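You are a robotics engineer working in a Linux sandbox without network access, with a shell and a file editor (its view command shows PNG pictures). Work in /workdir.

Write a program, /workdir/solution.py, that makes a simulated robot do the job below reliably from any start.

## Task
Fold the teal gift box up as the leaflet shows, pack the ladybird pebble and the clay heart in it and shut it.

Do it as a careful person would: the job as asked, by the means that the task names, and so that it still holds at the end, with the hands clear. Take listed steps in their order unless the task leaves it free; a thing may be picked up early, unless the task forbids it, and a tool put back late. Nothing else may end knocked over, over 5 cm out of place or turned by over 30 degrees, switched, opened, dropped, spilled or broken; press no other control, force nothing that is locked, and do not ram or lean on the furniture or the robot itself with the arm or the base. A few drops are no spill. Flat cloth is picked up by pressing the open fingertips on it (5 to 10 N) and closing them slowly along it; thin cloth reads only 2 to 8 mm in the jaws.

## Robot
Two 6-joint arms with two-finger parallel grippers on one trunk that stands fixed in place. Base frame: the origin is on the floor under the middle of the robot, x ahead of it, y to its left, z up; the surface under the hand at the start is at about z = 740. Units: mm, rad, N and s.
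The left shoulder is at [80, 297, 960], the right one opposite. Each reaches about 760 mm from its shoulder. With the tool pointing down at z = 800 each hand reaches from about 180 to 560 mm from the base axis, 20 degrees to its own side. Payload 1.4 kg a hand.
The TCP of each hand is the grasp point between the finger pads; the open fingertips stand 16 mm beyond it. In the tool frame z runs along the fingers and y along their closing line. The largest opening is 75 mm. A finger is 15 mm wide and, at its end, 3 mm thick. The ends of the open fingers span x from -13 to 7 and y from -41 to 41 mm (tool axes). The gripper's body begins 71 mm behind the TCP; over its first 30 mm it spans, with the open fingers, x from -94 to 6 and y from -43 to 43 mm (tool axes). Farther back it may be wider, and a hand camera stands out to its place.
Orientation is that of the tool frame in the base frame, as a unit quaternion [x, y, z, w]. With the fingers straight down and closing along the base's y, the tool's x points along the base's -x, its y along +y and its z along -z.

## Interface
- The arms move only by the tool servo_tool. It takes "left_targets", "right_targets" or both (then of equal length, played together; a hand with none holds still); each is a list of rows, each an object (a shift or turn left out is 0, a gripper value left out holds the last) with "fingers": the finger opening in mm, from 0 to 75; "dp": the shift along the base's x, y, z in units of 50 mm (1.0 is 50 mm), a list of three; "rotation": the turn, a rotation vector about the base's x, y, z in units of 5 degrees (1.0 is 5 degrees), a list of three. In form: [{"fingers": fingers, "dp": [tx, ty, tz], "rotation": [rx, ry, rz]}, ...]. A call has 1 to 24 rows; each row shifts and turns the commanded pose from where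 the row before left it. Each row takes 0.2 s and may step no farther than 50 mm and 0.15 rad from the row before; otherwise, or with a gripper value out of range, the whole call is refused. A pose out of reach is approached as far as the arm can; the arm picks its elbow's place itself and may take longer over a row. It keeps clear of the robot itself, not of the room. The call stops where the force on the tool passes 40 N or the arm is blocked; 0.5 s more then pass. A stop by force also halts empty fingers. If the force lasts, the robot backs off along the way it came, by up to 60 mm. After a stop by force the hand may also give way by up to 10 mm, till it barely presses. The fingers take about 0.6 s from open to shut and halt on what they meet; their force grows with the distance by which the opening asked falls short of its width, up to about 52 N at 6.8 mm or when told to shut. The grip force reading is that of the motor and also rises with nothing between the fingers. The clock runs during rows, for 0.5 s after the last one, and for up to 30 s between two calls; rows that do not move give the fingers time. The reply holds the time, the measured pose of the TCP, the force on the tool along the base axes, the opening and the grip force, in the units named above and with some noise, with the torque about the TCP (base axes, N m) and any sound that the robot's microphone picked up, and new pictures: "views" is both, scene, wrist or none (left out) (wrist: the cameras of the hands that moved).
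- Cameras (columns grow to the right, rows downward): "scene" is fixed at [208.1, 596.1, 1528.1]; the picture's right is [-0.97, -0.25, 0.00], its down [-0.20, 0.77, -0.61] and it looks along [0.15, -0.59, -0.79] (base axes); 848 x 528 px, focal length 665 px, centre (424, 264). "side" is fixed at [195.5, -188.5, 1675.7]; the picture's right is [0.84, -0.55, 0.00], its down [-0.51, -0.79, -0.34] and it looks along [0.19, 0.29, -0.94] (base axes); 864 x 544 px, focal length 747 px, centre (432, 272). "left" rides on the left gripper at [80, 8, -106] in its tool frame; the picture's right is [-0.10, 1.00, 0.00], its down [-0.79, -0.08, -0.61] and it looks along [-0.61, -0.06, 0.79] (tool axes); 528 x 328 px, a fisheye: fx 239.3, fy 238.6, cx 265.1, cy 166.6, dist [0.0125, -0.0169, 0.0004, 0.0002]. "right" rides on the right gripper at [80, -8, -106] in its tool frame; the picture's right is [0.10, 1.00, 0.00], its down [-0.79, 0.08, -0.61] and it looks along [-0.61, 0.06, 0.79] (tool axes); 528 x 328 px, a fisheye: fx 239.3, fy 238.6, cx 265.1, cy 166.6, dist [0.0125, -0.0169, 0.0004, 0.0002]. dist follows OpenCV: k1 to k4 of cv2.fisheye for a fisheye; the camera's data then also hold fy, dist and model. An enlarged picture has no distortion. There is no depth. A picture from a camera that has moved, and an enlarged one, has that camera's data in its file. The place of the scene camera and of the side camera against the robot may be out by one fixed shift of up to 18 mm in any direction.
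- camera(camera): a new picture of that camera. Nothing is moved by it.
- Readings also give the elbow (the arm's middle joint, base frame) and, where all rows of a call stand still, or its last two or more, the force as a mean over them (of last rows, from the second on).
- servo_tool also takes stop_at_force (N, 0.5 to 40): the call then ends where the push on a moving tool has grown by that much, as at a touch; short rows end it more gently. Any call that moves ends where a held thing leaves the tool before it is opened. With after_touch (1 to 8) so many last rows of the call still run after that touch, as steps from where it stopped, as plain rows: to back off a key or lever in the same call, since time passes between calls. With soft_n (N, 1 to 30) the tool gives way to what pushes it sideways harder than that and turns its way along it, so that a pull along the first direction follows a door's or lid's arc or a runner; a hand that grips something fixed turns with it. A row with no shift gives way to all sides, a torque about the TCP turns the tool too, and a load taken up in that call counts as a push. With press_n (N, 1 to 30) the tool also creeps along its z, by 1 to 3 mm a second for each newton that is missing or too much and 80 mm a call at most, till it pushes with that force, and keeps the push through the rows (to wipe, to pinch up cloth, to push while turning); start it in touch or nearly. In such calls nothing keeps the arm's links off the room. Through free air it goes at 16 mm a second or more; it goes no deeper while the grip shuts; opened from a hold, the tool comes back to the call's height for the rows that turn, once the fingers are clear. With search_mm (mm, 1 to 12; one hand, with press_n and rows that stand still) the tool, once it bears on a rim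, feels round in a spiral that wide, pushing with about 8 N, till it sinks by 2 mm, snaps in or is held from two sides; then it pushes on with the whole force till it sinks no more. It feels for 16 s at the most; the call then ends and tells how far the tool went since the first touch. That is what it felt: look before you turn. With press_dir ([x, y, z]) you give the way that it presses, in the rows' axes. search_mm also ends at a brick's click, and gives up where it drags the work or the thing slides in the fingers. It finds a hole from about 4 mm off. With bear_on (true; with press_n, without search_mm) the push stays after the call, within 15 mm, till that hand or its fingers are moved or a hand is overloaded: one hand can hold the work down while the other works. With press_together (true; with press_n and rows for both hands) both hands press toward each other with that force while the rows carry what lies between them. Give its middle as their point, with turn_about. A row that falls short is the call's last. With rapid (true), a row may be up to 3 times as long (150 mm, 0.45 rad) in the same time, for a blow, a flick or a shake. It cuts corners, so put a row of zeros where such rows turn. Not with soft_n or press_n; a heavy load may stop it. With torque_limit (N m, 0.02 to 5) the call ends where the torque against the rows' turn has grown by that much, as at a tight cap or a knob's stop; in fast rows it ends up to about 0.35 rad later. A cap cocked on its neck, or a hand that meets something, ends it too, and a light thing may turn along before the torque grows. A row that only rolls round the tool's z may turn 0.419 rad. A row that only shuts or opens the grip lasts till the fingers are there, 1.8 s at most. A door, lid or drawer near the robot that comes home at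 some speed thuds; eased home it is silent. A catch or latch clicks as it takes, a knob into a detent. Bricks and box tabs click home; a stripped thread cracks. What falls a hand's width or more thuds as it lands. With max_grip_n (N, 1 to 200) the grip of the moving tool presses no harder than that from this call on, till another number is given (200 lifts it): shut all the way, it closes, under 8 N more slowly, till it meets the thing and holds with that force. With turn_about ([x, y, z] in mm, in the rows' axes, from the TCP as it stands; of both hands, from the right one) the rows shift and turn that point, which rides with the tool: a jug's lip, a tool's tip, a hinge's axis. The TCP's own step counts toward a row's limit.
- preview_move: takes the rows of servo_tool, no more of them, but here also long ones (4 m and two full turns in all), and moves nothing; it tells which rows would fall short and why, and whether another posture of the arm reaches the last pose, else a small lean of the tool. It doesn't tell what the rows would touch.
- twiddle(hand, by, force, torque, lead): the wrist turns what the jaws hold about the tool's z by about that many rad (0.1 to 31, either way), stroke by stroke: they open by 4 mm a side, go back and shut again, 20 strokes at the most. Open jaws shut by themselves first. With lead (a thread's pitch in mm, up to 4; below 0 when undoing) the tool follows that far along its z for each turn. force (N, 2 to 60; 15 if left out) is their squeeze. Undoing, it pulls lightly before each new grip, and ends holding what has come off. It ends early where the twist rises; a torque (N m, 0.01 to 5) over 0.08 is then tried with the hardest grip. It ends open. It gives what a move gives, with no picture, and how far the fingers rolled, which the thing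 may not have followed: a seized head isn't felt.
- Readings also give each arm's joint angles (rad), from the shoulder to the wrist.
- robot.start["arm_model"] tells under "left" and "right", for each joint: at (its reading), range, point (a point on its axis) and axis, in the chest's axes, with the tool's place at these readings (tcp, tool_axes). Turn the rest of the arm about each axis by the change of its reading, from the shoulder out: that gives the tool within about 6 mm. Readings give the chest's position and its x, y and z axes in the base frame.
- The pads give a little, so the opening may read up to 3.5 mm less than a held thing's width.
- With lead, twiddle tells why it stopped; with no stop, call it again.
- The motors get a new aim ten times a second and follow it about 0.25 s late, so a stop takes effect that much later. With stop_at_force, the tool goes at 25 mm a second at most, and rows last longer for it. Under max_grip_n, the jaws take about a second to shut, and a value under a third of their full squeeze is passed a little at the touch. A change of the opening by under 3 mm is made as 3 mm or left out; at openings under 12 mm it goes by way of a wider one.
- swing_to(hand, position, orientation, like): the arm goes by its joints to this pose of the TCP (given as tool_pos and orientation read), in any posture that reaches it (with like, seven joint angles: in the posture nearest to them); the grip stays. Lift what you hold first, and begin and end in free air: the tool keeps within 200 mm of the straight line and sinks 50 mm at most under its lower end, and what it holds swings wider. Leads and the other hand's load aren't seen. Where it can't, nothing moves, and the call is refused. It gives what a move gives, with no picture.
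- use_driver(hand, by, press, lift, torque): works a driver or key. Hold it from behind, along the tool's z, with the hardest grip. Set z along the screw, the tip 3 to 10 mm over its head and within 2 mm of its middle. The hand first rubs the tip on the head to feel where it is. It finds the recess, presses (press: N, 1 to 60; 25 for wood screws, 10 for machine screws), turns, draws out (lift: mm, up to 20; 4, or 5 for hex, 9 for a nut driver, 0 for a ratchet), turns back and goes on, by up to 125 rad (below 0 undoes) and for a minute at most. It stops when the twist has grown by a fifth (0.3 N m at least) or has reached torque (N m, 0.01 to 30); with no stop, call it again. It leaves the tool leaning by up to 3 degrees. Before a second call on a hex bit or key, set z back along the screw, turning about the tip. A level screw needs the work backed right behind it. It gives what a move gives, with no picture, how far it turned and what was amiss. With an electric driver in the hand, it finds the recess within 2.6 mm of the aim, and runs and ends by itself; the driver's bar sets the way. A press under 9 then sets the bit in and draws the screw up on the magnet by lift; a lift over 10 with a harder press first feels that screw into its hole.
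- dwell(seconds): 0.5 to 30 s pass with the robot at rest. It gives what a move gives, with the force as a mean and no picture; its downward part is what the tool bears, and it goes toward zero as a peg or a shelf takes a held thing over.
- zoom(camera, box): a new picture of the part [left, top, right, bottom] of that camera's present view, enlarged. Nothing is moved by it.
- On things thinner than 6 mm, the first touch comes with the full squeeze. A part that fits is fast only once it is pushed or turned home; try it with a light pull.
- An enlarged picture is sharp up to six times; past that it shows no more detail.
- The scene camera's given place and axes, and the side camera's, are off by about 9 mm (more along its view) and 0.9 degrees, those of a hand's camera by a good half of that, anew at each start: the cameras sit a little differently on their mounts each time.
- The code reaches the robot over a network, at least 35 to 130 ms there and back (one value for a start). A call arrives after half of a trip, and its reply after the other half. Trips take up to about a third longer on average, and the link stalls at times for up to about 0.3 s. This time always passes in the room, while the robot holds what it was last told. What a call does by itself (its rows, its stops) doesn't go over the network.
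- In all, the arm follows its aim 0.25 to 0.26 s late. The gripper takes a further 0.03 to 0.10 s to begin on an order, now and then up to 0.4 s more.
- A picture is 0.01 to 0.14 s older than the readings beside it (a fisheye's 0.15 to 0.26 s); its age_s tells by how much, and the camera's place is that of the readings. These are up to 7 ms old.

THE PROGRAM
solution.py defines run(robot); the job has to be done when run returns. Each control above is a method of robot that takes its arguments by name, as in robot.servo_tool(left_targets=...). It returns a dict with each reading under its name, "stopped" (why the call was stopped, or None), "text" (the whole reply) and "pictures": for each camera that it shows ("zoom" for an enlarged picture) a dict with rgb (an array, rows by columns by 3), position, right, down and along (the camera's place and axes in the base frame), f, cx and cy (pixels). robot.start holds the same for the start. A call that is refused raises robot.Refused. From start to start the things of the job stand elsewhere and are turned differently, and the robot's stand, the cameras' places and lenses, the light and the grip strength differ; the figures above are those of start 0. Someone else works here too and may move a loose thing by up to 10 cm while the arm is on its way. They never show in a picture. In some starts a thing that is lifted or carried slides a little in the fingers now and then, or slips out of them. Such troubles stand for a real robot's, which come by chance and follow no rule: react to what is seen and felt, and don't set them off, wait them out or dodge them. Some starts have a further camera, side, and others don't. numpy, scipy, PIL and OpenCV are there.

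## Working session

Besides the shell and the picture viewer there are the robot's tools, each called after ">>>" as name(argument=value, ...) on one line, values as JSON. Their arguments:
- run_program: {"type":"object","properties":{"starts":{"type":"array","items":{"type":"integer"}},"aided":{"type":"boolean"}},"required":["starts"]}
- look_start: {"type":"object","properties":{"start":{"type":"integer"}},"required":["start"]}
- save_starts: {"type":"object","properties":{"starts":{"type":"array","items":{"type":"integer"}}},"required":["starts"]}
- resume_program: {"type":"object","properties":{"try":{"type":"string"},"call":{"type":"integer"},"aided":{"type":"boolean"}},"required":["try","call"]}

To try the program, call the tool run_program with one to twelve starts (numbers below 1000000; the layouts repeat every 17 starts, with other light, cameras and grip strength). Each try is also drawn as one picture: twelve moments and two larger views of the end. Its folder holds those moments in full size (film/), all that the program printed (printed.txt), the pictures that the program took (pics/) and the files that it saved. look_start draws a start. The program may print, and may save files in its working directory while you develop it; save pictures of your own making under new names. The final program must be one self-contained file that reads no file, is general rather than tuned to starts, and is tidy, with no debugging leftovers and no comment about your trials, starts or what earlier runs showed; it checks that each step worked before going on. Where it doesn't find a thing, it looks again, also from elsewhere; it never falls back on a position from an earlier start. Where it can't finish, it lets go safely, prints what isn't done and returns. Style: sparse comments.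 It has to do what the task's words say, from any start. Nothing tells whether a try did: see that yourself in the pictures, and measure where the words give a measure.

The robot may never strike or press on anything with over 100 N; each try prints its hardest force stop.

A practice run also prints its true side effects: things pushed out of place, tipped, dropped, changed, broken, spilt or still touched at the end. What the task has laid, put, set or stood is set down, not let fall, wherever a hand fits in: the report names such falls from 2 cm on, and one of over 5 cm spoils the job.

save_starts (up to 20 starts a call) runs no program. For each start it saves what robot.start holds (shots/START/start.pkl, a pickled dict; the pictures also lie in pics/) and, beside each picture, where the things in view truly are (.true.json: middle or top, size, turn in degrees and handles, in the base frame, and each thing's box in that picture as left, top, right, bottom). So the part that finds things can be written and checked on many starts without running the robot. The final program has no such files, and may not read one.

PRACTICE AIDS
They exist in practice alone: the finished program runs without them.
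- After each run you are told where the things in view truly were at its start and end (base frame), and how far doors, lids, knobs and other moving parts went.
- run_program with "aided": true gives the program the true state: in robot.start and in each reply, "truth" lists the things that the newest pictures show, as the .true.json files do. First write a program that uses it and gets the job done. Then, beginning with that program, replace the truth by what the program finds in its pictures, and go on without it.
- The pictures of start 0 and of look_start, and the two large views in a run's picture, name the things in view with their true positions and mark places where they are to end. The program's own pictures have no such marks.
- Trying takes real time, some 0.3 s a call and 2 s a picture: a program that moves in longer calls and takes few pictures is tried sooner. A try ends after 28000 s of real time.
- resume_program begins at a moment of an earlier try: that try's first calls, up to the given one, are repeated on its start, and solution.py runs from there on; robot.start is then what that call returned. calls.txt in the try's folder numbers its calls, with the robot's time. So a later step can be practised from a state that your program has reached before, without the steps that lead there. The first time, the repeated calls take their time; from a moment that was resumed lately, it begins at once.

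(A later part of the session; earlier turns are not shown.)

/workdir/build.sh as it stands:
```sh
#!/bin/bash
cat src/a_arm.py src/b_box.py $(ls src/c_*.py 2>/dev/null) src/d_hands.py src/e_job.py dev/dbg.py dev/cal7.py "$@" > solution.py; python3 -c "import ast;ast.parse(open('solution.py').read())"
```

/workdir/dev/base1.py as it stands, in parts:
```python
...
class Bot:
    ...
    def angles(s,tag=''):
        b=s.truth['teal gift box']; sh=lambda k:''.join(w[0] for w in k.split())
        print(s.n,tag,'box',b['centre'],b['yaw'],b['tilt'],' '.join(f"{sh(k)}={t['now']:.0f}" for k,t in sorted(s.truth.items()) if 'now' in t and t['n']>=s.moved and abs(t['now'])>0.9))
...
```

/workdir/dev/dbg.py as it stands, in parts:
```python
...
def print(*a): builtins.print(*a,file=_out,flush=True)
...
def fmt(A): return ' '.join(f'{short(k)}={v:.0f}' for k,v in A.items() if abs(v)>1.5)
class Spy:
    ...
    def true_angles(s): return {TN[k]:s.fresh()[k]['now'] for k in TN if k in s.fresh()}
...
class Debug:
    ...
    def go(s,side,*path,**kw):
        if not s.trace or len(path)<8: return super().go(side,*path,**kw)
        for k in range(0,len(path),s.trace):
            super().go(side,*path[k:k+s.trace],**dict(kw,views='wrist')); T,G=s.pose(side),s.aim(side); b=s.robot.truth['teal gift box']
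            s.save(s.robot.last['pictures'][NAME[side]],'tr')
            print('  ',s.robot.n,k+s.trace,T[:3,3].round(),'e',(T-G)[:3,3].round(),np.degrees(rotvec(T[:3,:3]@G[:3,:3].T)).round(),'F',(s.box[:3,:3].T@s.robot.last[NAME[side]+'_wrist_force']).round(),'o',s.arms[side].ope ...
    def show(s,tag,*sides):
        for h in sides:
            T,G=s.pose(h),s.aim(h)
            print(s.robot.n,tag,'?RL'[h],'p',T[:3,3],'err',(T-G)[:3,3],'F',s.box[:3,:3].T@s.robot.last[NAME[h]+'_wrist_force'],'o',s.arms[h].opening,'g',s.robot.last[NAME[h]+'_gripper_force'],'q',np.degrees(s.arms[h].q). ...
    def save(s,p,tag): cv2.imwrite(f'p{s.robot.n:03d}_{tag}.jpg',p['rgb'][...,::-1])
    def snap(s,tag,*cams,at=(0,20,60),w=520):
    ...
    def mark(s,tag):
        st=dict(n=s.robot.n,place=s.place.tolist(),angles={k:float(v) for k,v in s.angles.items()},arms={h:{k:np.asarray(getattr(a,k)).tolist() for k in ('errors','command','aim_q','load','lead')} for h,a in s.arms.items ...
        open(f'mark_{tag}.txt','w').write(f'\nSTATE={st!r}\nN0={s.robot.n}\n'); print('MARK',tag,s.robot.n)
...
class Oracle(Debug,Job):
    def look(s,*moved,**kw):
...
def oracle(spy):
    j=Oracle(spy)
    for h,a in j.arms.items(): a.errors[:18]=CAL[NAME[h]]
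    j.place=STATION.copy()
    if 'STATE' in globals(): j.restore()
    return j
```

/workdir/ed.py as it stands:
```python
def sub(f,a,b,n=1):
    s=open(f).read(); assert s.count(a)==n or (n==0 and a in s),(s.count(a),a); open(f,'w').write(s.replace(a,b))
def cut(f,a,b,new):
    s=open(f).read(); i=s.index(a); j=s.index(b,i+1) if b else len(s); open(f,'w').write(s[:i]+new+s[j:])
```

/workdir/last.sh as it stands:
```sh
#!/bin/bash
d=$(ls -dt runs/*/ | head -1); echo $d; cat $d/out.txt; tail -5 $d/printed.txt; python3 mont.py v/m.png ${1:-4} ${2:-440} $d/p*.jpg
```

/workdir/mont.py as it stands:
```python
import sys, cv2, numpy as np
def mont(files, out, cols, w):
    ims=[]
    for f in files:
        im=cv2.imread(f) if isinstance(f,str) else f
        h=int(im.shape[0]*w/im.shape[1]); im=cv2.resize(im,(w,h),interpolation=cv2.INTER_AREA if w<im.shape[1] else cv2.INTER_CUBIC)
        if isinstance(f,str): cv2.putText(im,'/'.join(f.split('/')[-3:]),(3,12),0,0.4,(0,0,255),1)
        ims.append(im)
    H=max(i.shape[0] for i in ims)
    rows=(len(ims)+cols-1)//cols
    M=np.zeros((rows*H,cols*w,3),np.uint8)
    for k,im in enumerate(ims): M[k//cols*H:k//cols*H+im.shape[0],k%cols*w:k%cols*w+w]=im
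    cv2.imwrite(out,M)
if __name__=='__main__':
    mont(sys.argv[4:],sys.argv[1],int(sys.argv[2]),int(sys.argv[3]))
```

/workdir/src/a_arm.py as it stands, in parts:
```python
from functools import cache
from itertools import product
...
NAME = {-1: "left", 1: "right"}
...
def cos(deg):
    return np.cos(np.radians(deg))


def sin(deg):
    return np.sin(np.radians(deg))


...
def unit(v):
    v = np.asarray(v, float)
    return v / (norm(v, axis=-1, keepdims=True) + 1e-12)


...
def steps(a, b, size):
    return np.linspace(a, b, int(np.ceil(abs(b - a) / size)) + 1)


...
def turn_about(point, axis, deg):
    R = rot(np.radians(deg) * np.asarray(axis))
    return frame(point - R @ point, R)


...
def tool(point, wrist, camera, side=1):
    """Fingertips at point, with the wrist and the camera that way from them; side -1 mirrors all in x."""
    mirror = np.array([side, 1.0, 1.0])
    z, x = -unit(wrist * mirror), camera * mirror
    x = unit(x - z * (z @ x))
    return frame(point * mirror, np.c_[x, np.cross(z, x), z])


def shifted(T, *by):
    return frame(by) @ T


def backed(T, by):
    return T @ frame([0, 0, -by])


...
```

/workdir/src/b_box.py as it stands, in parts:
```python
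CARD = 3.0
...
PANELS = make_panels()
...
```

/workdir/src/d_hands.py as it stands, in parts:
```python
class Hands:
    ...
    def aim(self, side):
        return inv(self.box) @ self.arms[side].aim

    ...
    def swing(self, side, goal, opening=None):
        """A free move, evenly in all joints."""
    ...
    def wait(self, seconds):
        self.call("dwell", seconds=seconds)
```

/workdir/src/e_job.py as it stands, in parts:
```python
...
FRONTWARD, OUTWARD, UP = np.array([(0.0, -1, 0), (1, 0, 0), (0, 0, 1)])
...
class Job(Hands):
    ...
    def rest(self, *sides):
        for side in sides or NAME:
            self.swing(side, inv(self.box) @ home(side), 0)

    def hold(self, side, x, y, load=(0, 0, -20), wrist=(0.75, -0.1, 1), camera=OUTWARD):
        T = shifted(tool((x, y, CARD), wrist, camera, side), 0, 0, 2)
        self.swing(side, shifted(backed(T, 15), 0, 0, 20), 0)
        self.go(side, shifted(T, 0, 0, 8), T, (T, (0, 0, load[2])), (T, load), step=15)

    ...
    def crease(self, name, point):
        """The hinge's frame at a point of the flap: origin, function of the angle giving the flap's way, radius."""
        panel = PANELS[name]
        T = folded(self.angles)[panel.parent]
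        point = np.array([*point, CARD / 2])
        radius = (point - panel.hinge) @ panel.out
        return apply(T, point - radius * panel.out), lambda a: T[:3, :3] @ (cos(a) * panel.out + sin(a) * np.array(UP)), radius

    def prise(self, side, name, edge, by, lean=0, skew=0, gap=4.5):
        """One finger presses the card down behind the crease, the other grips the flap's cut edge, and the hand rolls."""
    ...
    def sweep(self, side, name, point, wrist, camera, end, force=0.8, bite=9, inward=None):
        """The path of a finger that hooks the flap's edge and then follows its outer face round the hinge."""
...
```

```bash
cd /workdir && sed -n '/    def prise/,/def sweep/p' runs/034_start7/solution.py; sed -n '/^def main/,$p' runs/034_start7/solution.py; cut -c1-220 runs/034_start7/out.txt; echo; cut -c1-220 runs/043_start7/out.txt; cut -c1-200 runs/042_start7/out.txt
```

```text
    def prise(self, side, name, point, normal, by, push, lift, lean=0):
        """Pushes a fingertip against the cut edge of a flap that lies low and lifts it by friction."""
        panel, start = PANELS[name], max(0, self.angles[name])
        normal = unit([*normal, 0])
        camera = np.cross(normal, UP) * (side if abs(normal[0]) > 0.7 else side * np.sign(normal[1]))
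        flap = lambda a: turn_about(panel.hinge, panel.axis, a)
        edge = apply(flap(start), [*point, 0])
        T = tool([*edge[:2], 5 * sin(lean)] + 2.7 * normal, cos(lean) * UP + sin(lean) * camera + 0.16 * normal, camera)
        before, down = shifted(T, *7 * normal), np.array([0, 0, -4.0])
        self.swing(side, shifted(before, 0, 0, 25 + edge[2]), 0)
        self.go(side, shifted(before, 0, 0, 8), before, (before, down), (T, down - 2 * normal), (T, down - push * normal), (T, down / 4 - push * normal), step=10)
        path = [(flap(a) @ T, flap(start + a)[:3, :3] @ (-push * normal + (0, 0, lift * min(1, a / 12)))) for a in [0.5, 1, 2, *steps(4, by, 3)]]
        self.go(side, *path, step=12)
        self.wait(3)
        self.show("prise", side); self.snap("prise", side)
        P = path[-1][0]
        self.go(side, P, shifted(P, *25 * normal + (0, 0, 10)), shifted(P, *25 * normal + (0, 0, 25)))

    def sweep(self, side, name, point, wrist, camera, end, force=0.8, bite=9, inward=None):
def main(spy):
    j=oracle(spy)
    def trial(grip,N=19,by=27,x=40):
        side=1; panel=PANELS['front']; o=70
        B=np.array([x,-45.,CARD]); T=turn_about(B,panel.axis,-2.5)@tool(B+(0,-o/2,0),UP,OUTWARD)
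        def L(T,nb,na=0): 
            f=np.array([0,0,-nb]); g=np.array([0,0,-na]); d=B-T[:3,3]; return np.r_[f+g,np.cross(d,f)-np.cross(d,g)]
        j.swing(side,shifted(T,0,0,20),o)
        j.go(side,shifted(T,0,0,6),T,(T,L(T,N,4)),step=10); j.show('down',1); j.snap('down',1)
        T=shifted(T,0,2.5,0); j.go(side,(T,L(T,N,4),0),*[(T,L(T,N,4))]*4,max_grip_n=grip); j.show('shut',1); j.snap('shut',1)
        try:
          for As in (steps(1,12,1.5),steps(14,by,2)):
            path=[turn_about(B,panel.axis,a)@T for a in As]
            j.go(side,*[(P,L(P,N+2,-2)) for P in path]); j.show('lift',1); j.snap('lift',1); print(j.room(1,[j.arms[1].q])[0,16:].round())
        except Trouble as e: print(e)
        P=j.aim(1); j.grip(1,75); j.go(side,P,shifted(P,0,-8,20)); j.look()
    for g in (8,12,16):
        trial(g)
        if j.angles['front']>3: break
83 down R p [ 39.1 -82.4  -1.5] err [-0.9 -2.5 -3. ] F [ 0.9 -1.1 23.6] o 70.1 q [ 53.  42. 100.  34.  93. -39.]
84 t=136 down [399.0, 1.0, 741.0] -93.0 0 back=72
85 shut R p [ 39.7 -80.   -1.4] err [-0.3 -2.5 -2.8] F [-1.1 -1.  23.9] o 65.1 q [ 53.  43.  99.  35.  93. -39.]
86 t=138 shut [398.0, 1.0, 741.0] -93.0 0 back=72
87 lift R p [ 39.8 -78.8   5.7] err [-0.2 -1.7 -2.5] F [ 1.9 -2.2 18. ] o 62.6 q [ 49.  48.  88.  49.  85. -44.]
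88 t=140 lift [398.0, 1.0, 741.0] -93.0 0 front=12 back=72
[ 79.  84.  88.  79.  83.  88.  78.  83.  88.  96.  93. 106. 111.  98.  96. 105. 111. 126. 159. 193.]
89 lift R p [ 37.  -67.1   6.7] err [-3.   7.5 -9.7] F [ 1.1 -0.4 16.4] o 29.1 q [ 44.  60.  68.  66.  75. -52.]
90 t=144 lift [397.0, 2.0, 742.0] -93.0 0 front=7 back=71
[ 48.  75.  89.  49.  75.  89.  49.  76.  90.  54.  41.  80.  76.  55.  89.  43.  91. 124. 124. 150.]
97 t=148 look [398.0, 1.0, 741.0] -93.0 0 front=7 back=71

5 t=1 look [364.0, -8.0, 741.0] -98.0 0 
11 prise R p [88.6 58.2 16.4] err [-0.6 -8.2 -8.4] F [-1.   3.9 21.4] o 60.5 g 0.0 q [ 48.  35. 122.  -4. 121. -42.]
12 t=20 prise [364.0, -7.0, 742.0] -98.0 0 
17 t=23 look [364.0, -7.0, 742.0] -98.0 0 
5 t=1 look [364.0, -8.0, 741.0] -98.0 0 
   10 2 [89. 74. -2.] e [-1.  1. -4.] [0. 0. 0.] F [-0.  1. 25.] o 65.9 g 15.8 [366.0, -8.0, 742.0] -97.0 
   11 4 [89. 71. -3.] e [-1. -3. -5.] [-1.  0.  0.] F [-1.  6. 26.] o 65.9 g 15.3 [366.0, -8.0, 742.0] -97.0 
   12 6 [90. 71. -1.] e [-0. -3. -5.] [-1.  1.  0.] F [ 0.  7. 26.] o 65.8 g 15.5 [366.0, -8.0, 742.0] -97.0 back=4
   13 8 [89. 70.  1.] e [-1. -4. -5.] [-1.  1.  0.] F [-1.  6. 25.] o 62.7 g 14.7 [365.0, -8.0, 742.0] -97.0 back=9
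   14 10 [89. 69.  4.] e [-1. -5. -6.] [-2.  1.  0.] F [-2.  7. 26.] o 62.4 g 12.9 [365.0, -8.0, 742.0] -97.0 back=14 beR=4
   15 12 [90. 66.  7.] e [-0. -7. -6.] [-2.  1.  0.] F [-1.  6. 26.] o 62.1 g 11.6 [365.0, -8.0, 742.0] -97.0 back=20 beR=5
   16 14 [90. 64.  8.] e [-0. -8. -8.] [-3.  1.  1.] F [ 1.  5. 26.] o 57.9 g 5.6 [363.0, -7.0, 742.0] -98.0 back=23 beR=10
   17 16 [90. 62. 10.] e [-0. -9. -9.] [-3.  1.  1.] F [ 0.  7. 26.] o 57.8 g 4.6 [363.0, -7.0, 742.0] -98.0 back=28 beR=11
   18 18 [90. 59. 11.] e [ -0. -10. -10.] [-3.  0.  1.] F [ 0.  4. 25.] o 55.7 g 0.2 [363.0, -7.0, 742.0] -98.0 back=7
   19 20 [90. 57. 11.] e [  0. -11. -12.] [-4.  1.  1.] F [-0.  6. 25.] o 55.5 g 0.1 [363.0, -7.0, 742.0] -98.0 back=7
   20 22 [90. 55. 12.] e [  0. -11. -14.] [-4.  0.  1.] F [ 1.  4. 25.] o 55.4 g 0.0 [362.0, -7.0, 742.0] -98.0 back=7
21 prise R p [89.8 53.5 12.5] err [  0.1 -12.5 -13.5] F [-1.4 -2.2 33.5] o 55.4 g 0.1 q [ 51.  37. 127. -15. 127. -42.]
22 t=28 prise [361.0, -6.0, 742.0] -98.0 0 back=8
27 t=31 look [336.0, -6.0, 746.0] -98.0 3 back=8 oR=8
```

```bash
cd /workdir && python3 - <<'E'
from ed import *
cut('src/e_job.py','    def prise(','    def sweep(','''    def prise(self, side, name, edge, by, lean=0, gap=4.0):
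        """One finger presses the card down behind the crease, the other grips the flap's cut edge, and the hand rolls."""
        panel = PANELS[name]
        camera = side * OUTWARD if panel.out[1] else FRONTWARD
        edge = np.array([*edge, CARD])
        upright = tool(edge + 5.5 * sin(lean) * UP, cos(lean) * UP + sin(lean) * camera, camera)

        def rolled(a, span, at_heel, at_edge, push=0, gap=0):
            heel = edge - (span - gap - 3) * panel.out
            T = turn_about(heel, panel.axis, a - 2.4) @ shifted(upright, *(gap - span / 2) * panel.out)
            return T, np.r_[-(at_heel + at_edge) * UP - push * panel.out, np.cross(heel - T[:3, 3], (at_edge - at_heel) * UP)]

        T, load = rolled(0, 75, 20, 4, gap=gap)
        self.swing(side, shifted(T, 0, 0, 25), 75)
        self.go(side, shifted(T, 0, 0, 6), T, (T, load), step=10)
        path = [(*rolled(0, 70, 20, 4), 66.5)] * 6
        for a in [1, 2, 4, *steps(6, by, 2.5)]:
            path.append((*rolled(a, 70 - a / 6, 25, -3, 3), 66.5 - 3.1 * (a > 12) - 3.1 * (a > 26) - 3.1 * (a > 40)))
        self.go(side, *path, max_grip_n=200)
        self.wait(3)
        self.show("prise", side); self.snap("prise", side)
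        T, load, _ = path[-1]
        self.go(side, (T, load / 2, 75), (T, load / 4), T, shifted(backed(T, 15), 0, 0, 20))

''')
E
cat > dev/x2.py <<'E'
def main(spy):
    j=oracle(spy); j.trace=3
    for s in NAME: j.prise(s,('inner',s),(s*210.7,-25),50,22); j.rest(s); j.look()
    j.prise(1,'front',(50,-110),32); j.look(); j.mark('prised')
E
./build.sh runs/029_start7/mark_s2.txt dev/x2.py
```

```text
(no output)
```

>>> resume_program(try="029_start7", call=81, aided=true)

```text
start 7: the program ran to its end; ended at 143 s after 9 calls; force stops 0; side effects: gift box left inner is still touched; picture: runs/044_start7/film.png
truly, at the start (base frame, mm): teal gift box middle [364.0, -8.0, 741.0], turned -98.0 degrees; ladybird pebble middle [286.0, 249.0, 751.0], turned -126.0 degrees; teal gift box inside top [368.0, -8.0, 743.0], turned -98.0 degrees; clay heart middle [290.0, -398.0, 748.0], turned -104.0 degrees; teal gift box right inner wall middle [340.0, -187.0, 741.0], turned to -0.0 degrees (shut 90.0, open 0.0); teal gift box right wall top middle [345.0, -154.0, 741.0], turned to -0.0 degrees (shut 90.0, open 0.0); teal gift box right outer wall middle [349.0, -121.0, 741.0], turned to -0.0 degrees (shut 90.0, open 0.0); teal gift box right back ear middle [428.0, -118.0, 741.0], turned to 0.0 degrees (shut 90.0, open 0.0); teal gift box right lid wing middle [507.0, -122.0, 741.0], turned to 0.0 degrees (shut 90.0, open 0.0); teal gift box right front ear middle [273.0, -98.0, 741.0], turned to -0.0 degrees (shut 90.0, open 0.0); teal gift box left front ear middle [300.0, 103.0, 741.0], turned to -0.0 degrees (shut 90.0, open 0.0); teal gift box front wall middle [286.0, 3.0, 741.0], turned to 0.0 degrees (shut 90.0, open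 0.0); teal gift box back wall middle [443.0, -18.0, 741.0], turned to -0.0 degrees (shut 90.0, open 0.0); teal gift box left outer wall middle [379.0, 105.0, 741.0], turned to -0.0 degrees (shut 90.0, open 0.0); teal gift box left wall top middle [384.0, 139.0, 741.0], turned to -0.0 degrees (shut 90.0, open 0.0); teal gift box lid middle [520.0, -28.0, 741.0], turned to -0.0 degrees (shut 90.0, open 0.0)
truly, at the end (base frame, mm): teal gift box middle [399.0, 0.0, 742.0], turned -93.0 degrees; ladybird pebble middle [286.0, 249.0, 751.0], turned -126.0 degrees; teal gift box inside top [403.0, 0.0, 743.0], turned -93.0 degrees; clay heart middle [290.0, -398.0, 748.0], turned -104.0 degrees; teal gift box left inner wall middle [408.0, 180.0, 747.0], turned to 10.2 degrees (shut 90.0, open 0.0); teal gift box left wall top middle [406.0, 148.0, 742.0], turned to -0.3 degrees (shut 90.0, open 0.0); teal gift box left outer wall middle [404.0, 114.0, 742.0], turned to -0.1 degrees (shut 90.0, open 0.0); teal gift box left front ear middle [326.0, 105.0, 742.0], turned to 1.3 degrees (shut 90.0, open 0.0); teal gift box left back ear middle [462.0, 98.0, 769.0], turned to -0.6 degrees (shut 90.0, open 0.0); teal gift box left lid wing middle [486.0, 90.0, 844.0], turned to 0.0 degrees (shut 90.0, open 0.0); teal gift box right inner wall middle [390.0, -181.0, 742.0], turned to 0.0 degrees (shut 90.0, open 0.0); teal gift box front wall middle [320.0, 4.0, 742.0], turned to 0.1 degrees (shut 90.0, open 0.0); teal gift box right lid wing middle [477.0, -98.0, 844.0], turned to 1.4 degrees (shut 90.0, open 0.0); teal gift box right wall top middle [392.0, -148.0, 742.0], turned to 0.1 degrees (shut 90.0, open 0.0); teal gift box back wall middle [457.0, -3.0, 771.0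], turned to 71.5 degrees (shut 90.0, open 0.0); teal gift box right back ear middle [452.0, -104.0, 769.0], turned to -0.6 degrees (shut 90.0, open 0.0)
truly, parts that move: teal gift box right inner wall turns from 90 (shut) to 0 (open) degrees: -0 at the start, -0 to -0 on the way, 0 at the end; teal gift box right wall top turns from 90 (shut) to 0 (open) degrees: -0 at the start, -0 to 0.1 on the way, 0.1 at the end; teal gift box right outer wall turns from 90 (shut) to 0 (open) degrees: -0 at the start, -0 to -0 on the way, 0 at the end; teal gift box right back ear turns from 90 (shut) to 0 (open) degrees: 0 at the start, -0.6 to 0 on the way, -0.6 at the end; teal gift box right lid wing turns from 90 (shut) to 0 (open) degrees: 0 at the start, 0 to 1.4 on the way, 1.4 at the end; teal gift box right front ear turns from 90 (shut) to 0 (open) degrees: -0 at the start, -0 to -0 on the way, 0 at the end; teal gift box left front ear turns from 90 (shut) to 0 (open) degrees: -0 at the start, -0 to 1.3 on the way, 1.3 at the end; teal gift box front wall turns from 90 (shut) to 0 (open) degrees: 0 at the start, 0 to 0.1 on the way, 0.1 at the end
```

```bash
cd /workdir && ./last.sh 6 300 | cut -c1-190
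```

```text
runs/044_start7/
   84 3 [-181.  -34.   -1.] e [-5. -9. -5.] [-2.  1. -0.] F [-1.  0. 24.] o 68.6 g 9.0 [399.0, 2.0, 742.0] -93.0 back=72
   85 6 [-181.  -34.   -1.] e [-5. -9. -5.] [-2.  1. -0.] F [-1. -0. 24.] o 68.6 g 8.6 [399.0, 2.0, 742.0] -93.0 back=72
   86 9 [-178.  -30.    3.] e [-2. -5. -3.] [-2. -0. -0.] F [-5.  0. 23.] o 68.5 g 8.7 [399.0, 2.0, 742.0] -93.0 back=72 tL=2 iL=2
   87 12 [-176.  -29.    8.] e [-0. -4. -2.] [-1. -0. -0.] F [-5. -0. 24.] o 68.2 g 7.1 [399.0, 2.0, 742.0] -93.0 back=72 tL=6 iL=6
   88 15 [-175.  -28.   12.] e [ 0. -3. -1.] [-1. -0. -0.] F [-4. -1. 22.] o 65.1 g 10.2 [399.0, 2.0, 742.0] -93.0 back=72 tL=9 iL=11
   89 18 [-173.  -28.   16.] e [ 2. -3. -1.] [-1. -1.  0.] F [-5. -1. 24.] o 64.6 g 7.4 [399.0, 2.0, 742.0] -93.0 back=72 tL=13 iL=15
  >> 90 stopped in row 3 (left hand): the held thing left the tool; the commanded pose is now the measured one
TROUBLE a move was cut short (stopped in row 3 (left hand): the held thing left the tool; the commanded pose is now the measured one)
```

```bash
cd /workdir && cat > dev/x2.py <<'E'
def main(spy):
    j=oracle(spy); side=1; panel=PANELS['front']; edge=np.array([50,-110,CARD])
    upright=tool(edge,UP,OUTWARD)
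    def rolled(a, span, at_heel, at_edge, push=0, gap=0):
        heel = edge - (span - gap - 3) * panel.out
        T = turn_about(heel, panel.axis, a - 2.4) @ shifted(upright, *(gap - span / 2) * panel.out)
        return T, np.r_[-(at_heel + at_edge) * UP - push * panel.out, np.cross(heel - T[:3, 3], (at_edge - at_heel) * UP)]
    T, load = rolled(0, 75, 22, 4, gap=4)
    j.swing(side, shifted(T, 0, 0, 25), 75)
    j.go(side, shifted(T, 0, 0, 6), T, (T, load), step=10)
    j.go(side,*[(*rolled(0,70,22,4,2),0)]*5,max_grip_n=11,views='wrist'); j.show('shut',1)
    try:
      for k,As in enumerate(([1,2,4,6,8],[10,12,14],[16,18,20],[22,24,26],[28,30,32],[34,36])):
        j.go(side,*[(*rolled(a,70-a/8,26,-3,3),0) for a in As],max_grip_n=11.1+.1*k,views='wrist'); j.show('lift',1); print(fmt(spy.true_angles()),spy.truth['teal gift box']['centre']); j.save(spy.last['pictures']['right'],'t')
      j.wait(3)
    except Trouble as e: print(e)
    T=j.aim(1); L=rolled(30,66,26,-3,3)[1]
    j.go(side, (T, L / 2, 75), (T, L / 4), T, shifted(backed(T, 15), 0, 0, 20),max_grip_n=200); j.look()
E
./build.sh runs/029_start7/mark_s2.txt dev/x2.py
```

```text
(no output)
```

>>> resume_program(try="029_start7", call=81, aided=true)

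```text
start 7: the program ran to its end; ended at 154 s after 16 calls; force stops 0; side effects: none; picture: runs/045_start7/film.png
truly, at the start (base frame, mm): teal gift box middle [364.0, -8.0, 741.0], turned -98.0 degrees; ladybird pebble middle [286.0, 249.0, 751.0], turned -126.0 degrees; teal gift box inside top [368.0, -8.0, 743.0], turned -98.0 degrees; clay heart middle [290.0, -398.0, 748.0], turned -104.0 degrees; teal gift box right inner wall middle [340.0, -187.0, 741.0], turned to -0.0 degrees (shut 90.0, open 0.0); teal gift box right wall top middle [345.0, -154.0, 741.0], turned to -0.0 degrees (shut 90.0, open 0.0); teal gift box right outer wall middle [349.0, -121.0, 741.0], turned to -0.0 degrees (shut 90.0, open 0.0); teal gift box right back ear middle [428.0, -118.0, 741.0], turned to 0.0 degrees (shut 90.0, open 0.0); teal gift box right lid wing middle [507.0, -122.0, 741.0], turned to 0.0 degrees (shut 90.0, open 0.0); teal gift box right front ear middle [273.0, -98.0, 741.0], turned to -0.0 degrees (shut 90.0, open 0.0); teal gift box left front ear middle [300.0, 103.0, 741.0], turned to -0.0 degrees (shut 90.0, open 0.0); teal gift box front wall middle [286.0, 3.0, 741.0], turned to 0.0 degrees (shut 90.0, open 0.0); teal gift box back wall middle [443.0, -18.0, 741.0], turned to -0.0 degrees (shut 90.0, open 0.0); teal gift box left outer wall middle [379.0, 105.0, 741.0], turned to -0.0 degrees (shut 90.0, open 0.0); teal gift box left wall top middle [384.0, 139.0, 741.0], turned to -0.0 degrees (shut 90.0, open 0.0); teal gift box lid middle [520.0, -28.0, 741.0], turned to -0.0 degrees (shut 90.0, open 0.0)
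truly, at the end (base frame, mm): teal gift box middle [399.0, 1.0, 741.0], turned -93.0 degrees; ladybird pebble middle [286.0, 249.0, 751.0], turned -126.0 degrees; teal gift box inside top [403.0, 1.0, 743.0], turned -93.0 degrees; clay heart middle [290.0, -398.0, 748.0], turned -104.0 degrees; teal gift box front wall middle [321.0, 5.0, 749.0], turned to 14.4 degrees (shut 90.0, open 0.0); teal gift box right front ear middle [317.0, -96.0, 749.0], turned to 0.0 degrees (shut 90.0, open 0.0); teal gift box right outer wall middle [393.0, -112.0, 742.0], turned to 0.4 degrees (shut 90.0, open 0.0); teal gift box right wall top middle [391.0, -146.0, 742.0], turned to 0.1 degrees (shut 90.0, open 0.0); teal gift box back wall middle [463.0, -2.0, 768.0], turned to 59.9 degrees (shut 90.0, open 0.0); teal gift box right back ear middle [457.0, -103.0, 766.0], turned to -0.6 degrees (shut 90.0, open 0.0); teal gift box right inner wall middle [390.0, -179.0, 742.0], turned to -0.0 degrees (shut 90.0, open 0.0); teal gift box left front ear middle [327.0, 106.0, 749.0], turned to 1.3 degrees (shut 90.0, open 0.0); teal gift box right lid wing middle [497.0, -98.0, 835.0], turned to 1.4 degrees (shut 90.0, open 0.0); teal gift box lid middle [502.0, -4.0, 835.0], turned to -0.1 degrees (shut 90.0, open 0.0); teal gift box left inner wall middle [408.0, 182.0, 742.0], turned to 0.0 degrees (shut 90.0, open 0.0); teal gift box left outer wall middle [404.0, 115.0, 742.0], turned to 0.0 degrees (shut 90.0, open 0.0)
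truly, parts that move: teal gift box right inner wall turns from 90 (shut) to 0 (open) degrees: -0 at the start, -0 to -0 on the way, -0 at the end; teal gift box right wall top turns from 90 (shut) to 0 (open) degrees: -0 at the start, -0 to 0.1 on the way, 0.1 at the end; teal gift box right outer wall turns from 90 (shut) to 0 (open) degrees: -0 at the start, -0 to 0.4 on the way, 0.4 at the end; teal gift box right back ear turns from 90 (shut) to 0 (open) degrees: 0 at the start, -0.6 to 0 on the way, -0.6 at the end; teal gift box right lid wing turns from 90 (shut) to 0 (open) degrees: 0 at the start, 0 to 1.4 on the way, 1.4 at the end; teal gift box right front ear turns from 90 (shut) to 0 (open) degrees: -0 at the start, -0 to -0 on the way, 0 at the end; teal gift box left front ear turns from 90 (shut) to 0 (open) degrees: -0 at the start, -0 to 1.3 on the way, 1.3 at the end; teal gift box front wall turns from 90 (shut) to 0 (open) degrees: 0 at the start, 0 to 35.8 on the way, 14.4 at the end
```

```bash
cd /workdir && ./last.sh 4 400 | cut -c1-190
```

```text
runs/045_start7/
84 shut R p [ 50.1 -77.2  -1.6] err [ 0.1 -2.3 -3.3] F [ 1.1 -2.4 26.1] o 70.7 g 14.4 q [ 52.  42. 102.  33.  93. -41.]
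85 lift R p [ 50.8 -75.8   3. ] err [ 0.8 -0.4 -3. ] F [ 2.1 -4.4 22.1] o 70.4 g 12.9 q [ 49.  45.  95.  42.  88. -43.]
front=8 back=72 [398.0, 1.0, 741.0]
86 lift R p [ 50.8 -74.2   6.9] err [ 0.8  1.  -2.4] F [ 0.8 -4.6 23.5] o 70.1 g 9.5 q [ 47.  48.  88.  50.  84. -46.]
front=16 back=72 [398.0, 1.0, 741.0]
87 lift R p [ 50.6 -72.5  10.1] err [ 0.6  2.3 -2.2] F [ 2.4 -6.5 23.4] o 69.4 g 6.4 q [ 45.  52.  81.  57.  80. -49.]
front=23 back=72 [398.0, 1.0, 741.0]
88 lift R p [ 50.6 -70.3  12.9] err [ 0.6  3.8 -2.2] F [ 3.7 -5.7 23.5] o 68.2 g 9.6 q [ 43.  57.  73.  65.  77. -52.]
front=29 back=72 [398.0, 1.0, 741.0]
89 lift R p [ 51.2 -68.3  15.3] err [ 1.2  4.8 -2.5] F [ 2.2 -4.4 24.2] o 66.1 g 8.1 q [ 42.  62.  64.  73.  73. -55.]
front=36 back=70 [398.0, 1.0, 741.0]
90 lift R p [ 49.3 -52.5   4.4] err [ -0.7  19.8 -15.1] F [ 4.2 -2.7 22.5] o 18.7 g 0.1 q [ 40.  67.  57.  76.  73. -58.]
front=14 back=62 [399.0, 1.0, 741.0]
97 t=154 look [399.0, 1.0, 741.0] -93.0 0 front=14 back=60
```

```bash
cd /workdir
python3 - <<'E'
from ed import *
cut('src/e_job.py','        T, load = rolled(0, 75, 20, 4, gap=gap)','    def sweep(','''        T, load = rolled(0, 75, 22, 4, gap=gap)
        self.swing(side, shifted(T, 0, 0, 25), 75)
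        self.go(side, shifted(T, 0, 0, 6), T, (T, load), step=10)
        span = 74 - gap
        self.go(side, *[(*rolled(0, span, 22, 4, 2), 0)] * 5, max_grip_n=11)
        with suppress(Trouble):
            for a in steps(6, by, 6):
                self.go(side, *[(*rolled(b, span - b / 8, 25, -3, 3), 0) for b in (a - 4, a - 2, a)], max_grip_n=11 + a / 30)
                self.show("prise", side)
            self.wait(1.5)
        self.snap("prise", side)
        T, load = self.aim(side), rolled(a, span, 25, -3, 3)[1]
        self.go(side, (T, load / 2, 75), (T, load / 4), T, shifted(backed(T, 15), 0, 0, 20), max_grip_n=200)

''')
cut('src/e_job.py','    def sweep(',None,'''    def sweep(self, side, name, point, wrist, camera, end, forces, bite=9):
        """The path of a finger that hooks the flap's edge and then follows its outer face round the hinge."""
        origin, way, radius = self.crease(name, point)
        T, start = tool((0, 0, 0), wrist, camera, side), self.angles[name]
        slant = np.degrees(np.arctan2(-T[:3, 2] @ way(90), -T[:3, 2] @ way(0)))
        path = []
        for a in steps(start, end, min(6, 800 / radius)):
            finger = max(a, slant)
            tip = origin + radius * way(a) - bite * way(finger) + np.interp(a - slant, (0, 90), (4, 1.5)) * way(finger - 90)
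            tip[2] = max(tip[2], 4)
            path.append((shifted(T, *tip), np.interp(a, (start, start + 20, 100), (0, *forces)) * way(finger + 85)))
        return shifted(path[0][0], *10 * unit(way(slant - 90) * (1, 1, 0))), path
''')
sub('src/a_arm.py','from functools','from contextlib import suppress\nfrom functools')
E
cat > dev/x2.py <<'E'
def main(spy):
    j=oracle(spy)
    for s in NAME: j.prise(s,('inner',s),(s*210.7,-25),42,12,8); j.rest(s); j.look()
    j.prise(1,'front',(50,-110),28); j.look(); j.mark('prised')
    j.hold(-1,40,20,(0,-3,-20))
    pre,path=j.sweep(1,'front',(45,-110),(.85,-.38,1),OUTWARD,132,(9,3.5),10)
    j.swing(1,shifted(pre,0,0,25),0); j.trace=3; j.go(1,pre,*path); j.trace=0; j.show('sw',1); j.snap('sw')
    j.wait(8); j.go(1,*[p[0] for p in path[::-1][:11]]); j.go(1,backed(j.aim(1),40)); j.look(); j.mark('front')
E
./build.sh runs/029_start7/mark_s2.txt dev/x2.py
```

```text
(no output)
```

>>> resume_program(try="029_start7", call=81, aided=true)

```text
start 7: the program ran to its end; ended at 205 s after 53 calls; force stops 0; side effects: none; picture: runs/046_start7/film.png
truly, at the start (base frame, mm): teal gift box middle [364.0, -8.0, 741.0], turned -98.0 degrees; ladybird pebble middle [286.0, 249.0, 751.0], turned -126.0 degrees; teal gift box inside top [368.0, -8.0, 743.0], turned -98.0 degrees; clay heart middle [290.0, -398.0, 748.0], turned -104.0 degrees; teal gift box right inner wall middle [340.0, -187.0, 741.0], turned to -0.0 degrees (shut 90.0, open 0.0); teal gift box right wall top middle [345.0, -154.0, 741.0], turned to -0.0 degrees (shut 90.0, open 0.0); teal gift box right outer wall middle [349.0, -121.0, 741.0], turned to -0.0 degrees (shut 90.0, open 0.0); teal gift box right back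 ear middle [428.0, -118.0, 741.0], turned to 0.0 degrees (shut 90.0, open 0.0); teal gift box right lid wing middle [507.0, -122.0, 741.0], turned to 0.0 degrees (shut 90.0, open 0.0); teal gift box right front ear middle [273.0, -98.0, 741.0], turned to -0.0 degrees (shut 90.0, open 0.0); teal gift box left front ear middle [300.0, 103.0, 741.0], turned to -0.0 degrees (shut 90.0, open 0.0); teal gift box front wall middle [286.0, 3.0, 741.0], turned to 0.0 degrees (shut 90.0, open 0.0); teal gift box back wall middle [443.0, -18.0, 741.0], turned to -0.0 degrees (shut 90.0, open 0.0); teal gift box left outer wall middle [379.0, 105.0, 741.0], turned to -0.0 degrees (shut 90.0, open 0.0); teal gift box left wall top middle [384.0, 139.0, 741.0], turned to -0.0 degrees (shut 90.0, open 0.0); teal gift box lid middle [520.0, -28.0, 741.0], turned to -0.0 degrees (shut 90.0, open 0.0)
truly, at the end (base frame, mm): teal gift box middle [398.0, 2.0, 741.0], turned -93.0 degrees; ladybird pebble middle [286.0, 249.0, 751.0], turned -126.0 degrees; teal gift box inside top [402.0, 2.0, 743.0], turned -93.0 degrees; clay heart middle [290.0, -398.0, 748.0], turned -104.0 degrees; teal gift box left back ear middle [461.0, 100.0, 769.0], turned to -0.6 degrees (shut 90.0, open 0.0); teal gift box front wall middle [320.0, 6.0, 748.0], turned to 12.1 degrees (shut 90.0, open 0.0); teal gift box right front ear middle [316.0, -96.0, 748.0], turned to 0.0 degrees (shut 90.0, open 0.0); teal gift box left outer wall middle [404.0, 116.0, 742.0], turned to 0.0 degrees (shut 90.0, open 0.0); teal gift box left wall top middle [405.0, 150.0, 742.0], turned to 0.7 degrees (shut 90.0, open 0.0); teal gift box left lid wing middle [486.0, 92.0, 844.0], turned to 0.0 degrees (shut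 90.0, open 0.0); teal gift box left inner wall middle [407.0, 181.0, 751.0], turned to 18.6 degrees (shut 90.0, open 0.0); teal gift box right outer wall middle [393.0, -112.0, 742.0], turned to 0.0 degrees (shut 90.0, open 0.0); teal gift box left front ear middle [326.0, 107.0, 748.0], turned to 1.2 degrees (shut 90.0, open 0.0); teal gift box right wall top middle [391.0, -146.0, 742.0], turned to 0.6 degrees (shut 90.0, open 0.0); teal gift box back wall middle [457.0, -1.0, 771.0], turned to 71.5 degrees (shut 90.0, open 0.0); teal gift box right back ear middle [452.0, -102.0, 769.0], turned to -0.6 degrees (shut 90.0, open 0.0)
truly, parts that move: teal gift box right inner wall turns from 90 (shut) to 0 (open) degrees: -0 at the start, -0 to 42.2 on the way, 18.3 at the end; teal gift box right wall top turns from 90 (shut) to 0 (open) degrees: -0 at the start, -0 to 11.6 on the way, 0.6 at the end; teal gift box right outer wall turns from 90 (shut) to 0 (open) degrees: -0 at the start, -0.1 to -0 on the way, 0 at the end; teal gift box right back ear turns from 90 (shut) to 0 (open) degrees: 0 at the start, -0.6 to 0 on the way, -0.6 at the end; teal gift box right lid wing turns from 90 (shut) to 0 (open) degrees: 0 at the start, 0 to 1.4 on the way, 1.4 at the end; teal gift box right front ear turns from 90 (shut) to 0 (open) degrees: -0 at the start, -0 to -0 on the way, 0 at the end; teal gift box left front ear turns from 90 (shut) to 0 (open) degrees: -0 at the start, -0 to 1.3 on the way, 1.2 at the end; teal gift box front wall turns from 90 (shut) to 0 (open) degrees: 0 at the start, 0 to 31.5 on the way, 12.1 at the end
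```

```bash
cd /workdir && ./last.sh 4 400 | cut -c1-150
```

```text
runs/046_start7/
85 prise L p [-180.   -27.2    4.4] err [-2.1 -2.2 -1.6] F [-3.9 -0.7 22.3] o 64.3 g 10.4 q [ 21.  33. 115.  23.  96.  19.]
86 prise L p [-178.4  -27.3    7.8] err [-0.5 -2.4 -1.2] F [-6.1 -1.4 22. ] o 64.2 g 9.8 q [ 24.  34. 113.  27. 102.  22.]
87 prise L p [-176.8  -27.1   10.9] err [ 0.7 -2.1 -1. ] F [-4.1 -1.6 21.8] o 63.8 g 8.4 q [ 27.  36. 109.  31. 107.  24.]
88 prise L p [-175.2  -26.9   13.6] err [ 1.6 -1.9 -0.9] F [-5.  -1.1 22.4] o 63.7 g 9.5 q [ 30.  39. 105.  36. 113.  27.]
89 prise L p [-173.2  -27.    16.2] err [ 2.6 -2.  -0.9] F [-5.3 -1.2 23.8] o 62.7 g 7.9 q [ 32.  42. 101.  41. 117.  29.]
90 prise L p [-171.8  -26.8   18.1] err [ 2.9 -1.8 -1.2] F [-6.4 -3.  24.3] o 61.0 g 8.5 q [ 35.  46.  96.  47. 122.  33.]
91 prise L p [-169.2  -26.9   19.7] err [ 4.1 -1.9 -1.6] F [-6.1 -1.9 24.1] o 59.8 g 7.9 q [ 37.  50.  91.  53. 127.  36.]
93 t=148 prise [399.0, 3.0, 742.0] -93.0 0 back=72 iL=43
100 t=156 look [399.0, 3.0, 742.0] -93.0 0 iL=19
104 prise R p [178.8 -28.1   3.3] err [ 0.8 -3.1 -2.7] F [ 4.6 -1.5 20. ] o 64.2 g 12.7 q [ 26.  30. 121.  19. 100.  22.]
105 prise R p [177.7 -28.    6.7] err [-0.1 -3.  -2.3] F [ 4.5 -0.6 21.2] o 64.0 g 11.4 q [ 29.  32. 116.  25. 105.  25.]
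106 prise R p [175.9 -27.5   9.9] err [-1.6 -2.5 -1.9] F [ 5.  -1.7 22.2] o 63.8 g 9.4 q [ 31.  34. 113.  29. 110.  27.]
107 prise R p [174.2 -26.9  12.9] err [-2.6 -1.9 -1.7] F [ 6.8 -1.4 24.8] o 63.5 g 8.6 q [ 34.  37. 107.  36. 115.  30.]
108 prise R p [172.6 -26.7  15.3] err [-3.3 -1.7 -1.7] F [ 4.4 -1.5 23.2] o 60.8 g 13.2 q [ 37.  41. 102.  42. 120.  33.]
109 prise R p [170.7 -26.3  17.6] err [-4.  -1.3 -1.7] F [ 5.5 -1.8 23.1] o 60.5 g 10.9 q [ 39.  45.  96.  49. 124.  36.]
110 prise R p [168.7 -26.   19.5] err [-4.7 -1.  -1.8] F [ 6.2 -3.6 26. ] o 59.8 g 8.2 q [ 40.  50.  90.  56. 127.  40.]
112 t=174 prise [399.0, 2.0, 742.0] -93.0 0 back=72 iL=19 tR=2 iR=42
118 t=182 look [399.0, 2.0, 742.0] -93.0 0 iL=19 iR=18
122 prise R p [ 50.9 -75.5   2.2] err [ 0.9 -0.2 -2.8] F [ 1.9 -4.9 21.7] o 70.7 g 7.5 q [ 50.  44.  96.  40.  90. -42.]
123 prise R p [ 51.1 -74.2   5.3] err [ 1.1  1.1 -2.6] F [ 0.4 -5.1 22.5] o 70.2 g 14.5 q [ 48.  47.  90.  47.  86. -45.]
124 prise R p [ 51.  -72.8   8.7] err [ 1.   2.3 -2.1] F [ 2.4 -6.8 21.9] o 69.8 g 12.1 q [ 46.  50.  84.  53.  82. -47.]
125 prise R p [ 50.9 -71.   11.3] err [ 0.9  3.6 -2.2] F [ 2.3 -7.  22.4] o 69.1 g 8.6 q [ 45.  54.  77.  61.  79. -50.]
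126 prise R p [ 51.  -69.2  13.9] err [ 1.   4.6 -2.2] F [ 1.9 -5.4 22.5] o 67.4 g 8.6 q [ 43.  59.  69.  68.  75. -53.]
128 t=199 prise [398.0, 2.0, 741.0] -93.0 0 front=32 back=72 iL=19 iR=18
133 t=202 look [398.0, 2.0, 741.0] -93.0 0 front=12 back=72 iL=19 iR=18
MARK prised 133
  >> 134 left hand out of reach, approached as far as the arm can: row 13 (row 13: the arm would meet the other arm; short by 13.0 mm and 0.087 rad)
TROUBLE a move was cut short (out of reach)
```

```bash
cd /workdir && cat > dev/x2.py <<'E'
def main(spy):
    j=oracle(spy); j.rest(1)
    j.hold(-1,45,20,(0,-3,-20))
    pre,path=j.sweep(1,'front',(55,-110),(.85,-.38,1),OUTWARD,132,(9,3.5),10)
    j.swing(1,shifted(pre,0,0,25),0); j.trace=3; j.go(1,pre,*path); j.trace=0; j.show('sw',1); j.snap('sw')
    j.wait(8); j.go(1,*[p[0] for p in path[::-1][:11]]); j.go(1,backed(j.aim(1),40)); j.look(); j.mark('front')
E
./build.sh runs/046_start7/mark_prised.txt dev/x2.py
```

```text
(no output)
```

>>> resume_program(try="046_start7", call=133, aided=true)

```text
start 7: the program ran to its end; ended at 214 s after 3 calls; force stops 0; side effects: gift box is still touched; picture: runs/047_start7/film.png
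truly, at the start (base frame, mm): teal gift box middle [364.0, -8.0, 741.0], turned -98.0 degrees; ladybird pebble middle [286.0, 249.0, 751.0], turned -126.0 degrees; teal gift box inside top [368.0, -8.0, 743.0], turned -98.0 degrees; clay heart middle [290.0, -398.0, 748.0], turned -104.0 degrees; teal gift box right inner wall middle [340.0, -187.0, 741.0], turned to -0.0 degrees (shut 90.0, open 0.0); teal gift box right wall top middle [345.0, -154.0, 741.0], turned to -0.0 degrees (shut 90.0, open 0.0); teal gift box right outer wall middle [349.0, -121.0, 741.0], turned to -0.0 degrees (shut 90.0, open 0.0); teal gift box right back ear middle [428.0, -118.0, 741.0], turned to 0.0 degrees (shut 90.0, open 0.0); teal gift box right lid wing middle [507.0, -122.0, 741.0], turned to 0.0 degrees (shut 90.0, open 0.0); teal gift box right front ear middle [273.0, -98.0, 741.0], turned to -0.0 degrees (shut 90.0, open 0.0); teal gift box left front ear middle [300.0, 103.0, 741.0], turned to -0.0 degrees (shut 90.0, open 0.0); teal gift box front wall middle [286.0, 3.0, 741.0], turned to 0.0 degrees (shut 90.0, open 0.0); teal gift box back wall middle [443.0, -18.0, 741.0], turned to -0.0 degrees (shut 90.0, open 0.0); teal gift box left outer wall middle [379.0, 105.0, 741.0], turned to -0.0 degrees (shut 90.0, open 0.0); teal gift box left wall top middle [384.0, 139.0, 741.0], turned to -0.0 degrees (shut 90.0, open 0.0); teal gift box lid middle [520.0, -28.0, 741.0], turned to -0.0 degrees (shut 90.0, open 0.0)
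truly, at the end (base frame, mm): teal gift box middle [398.0, 2.0, 741.0], turned -93.0 degrees; ladybird pebble middle [286.0, 249.0, 751.0], turned -126.0 degrees; teal gift box inside top [402.0, 2.0, 743.0], turned -93.0 degrees; clay heart middle [290.0, -398.0, 748.0], turned -104.0 degrees; teal gift box left back ear middle [462.0, 100.0, 769.0], turned to -0.6 degrees (shut 90.0, open 0.0); teal gift box left outer wall middle [404.0, 116.0, 742.0], turned to 0.0 degrees (shut 90.0, open 0.0); teal gift box back wall middle [457.0, -1.0, 770.0], turned to 70.9 degrees (shut 90.0, open 0.0); teal gift box left wall top middle [405.0, 150.0, 742.0], turned to 0.6 degrees (shut 90.0, open 0.0); teal gift box left front ear middle [326.0, 107.0, 748.0], turned to 1.2 degrees (shut 90.0, open 0.0); teal gift box front wall middle [320.0, 6.0, 748.0], turned to 12.1 degrees (shut 90.0, open 0.0); teal gift box left lid wing middle [487.0, 92.0, 844.0], turned to 0.0 degrees (shut 90.0, open 0.0); teal gift box lid middle [482.0, -2.0, 844.0], turned to 0.2 degrees (shut 90.0, open 0.0); teal gift box left inner wall middle [407.0, 181.0, 751.0], turned to 18.6 degrees (shut 90.0, open 0.0); teal gift box right back ear middle [452.0, -102.0, 769.0], turned to -0.6 degrees (shut 90.0, open 0.0); teal gift box right inner wall middle [390.0, -177.0, 751.0], turned to 18.3 degrees (shut 90.0, open 0.0); teal gift box right outer wall middle [393.0, -112.0, 742.0], turned to 0.0 degrees (shut 90.0, open 0.0)
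truly, parts that move: teal gift box right inner wall turns from 90 (shut) to 0 (open) degrees: -0 at the start, -0 to 42.2 on the way, 18.3 at the end; teal gift box right wall top turns from 90 (shut) to 0 (open) degrees: -0 at the start, -0 to 11.6 on the way, 0.6 at the end; teal gift box right outer wall turns from 90 (shut) to 0 (open) degrees: -0 at the start, -0.1 to -0 on the way, 0 at the end; teal gift box right back ear turns from 90 (shut) to 0 (open) degrees: 0 at the start, -0.6 to 0 on the way, -0.6 at the end; teal gift box right lid wing turns from 90 (shut) to 0 (open) degrees: 0 at the start, 0 to 1.4 on the way, 1.4 at the end; teal gift box right front ear turns from 90 (shut) to 0 (open) degrees: -0 at the start, -0 to -0 on the way, 0 at the end; teal gift box left front ear turns from 90 (shut) to 0 (open) degrees: -0 at the start, -0 to 1.3 on the way, 1.2 at the end; teal gift box front wall turns from 90 (shut) to 0 (open) degrees: 0 at the start, 0 to 31.5 on the way, 12.1 at the end
```

```bash
cd /workdir && ./last.sh 4 400 | cut -c1-170
```

```text
runs/047_start7/
TROUBLE the right arm can't reach [277. -47. 769.][ WARN:0@0.006] global loadsave.cpp:275 findDecoder imread_('runs/047_start7//p*.jpg'): can't open/read file: check file path/integrity
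Traceback (most recent call last):
  File "/workdir/mont.py", line 15, in <module>
    mont(sys.argv[4:],sys.argv[1],int(sys.argv[2]),int(sys.argv[3]))
    ~~~~^^^^^^^^^^^^^^^^^^^^^^^^^^^^^^^^^^^^^^^^^^^^^^^^^^^^^^^^^^^^
  File "/workdir/mont.py", line 6, in mont
    h=int(im.shape[0]*w/im.shape[1]); im=cv2.resize(im,(w,h),interpolation=cv2.INTER_AREA if w<im.shape[1] else cv2.INTER_CUBIC)
          ^^^^^^^^
AttributeError: 'NoneType' object has no attribute 'shape'
```

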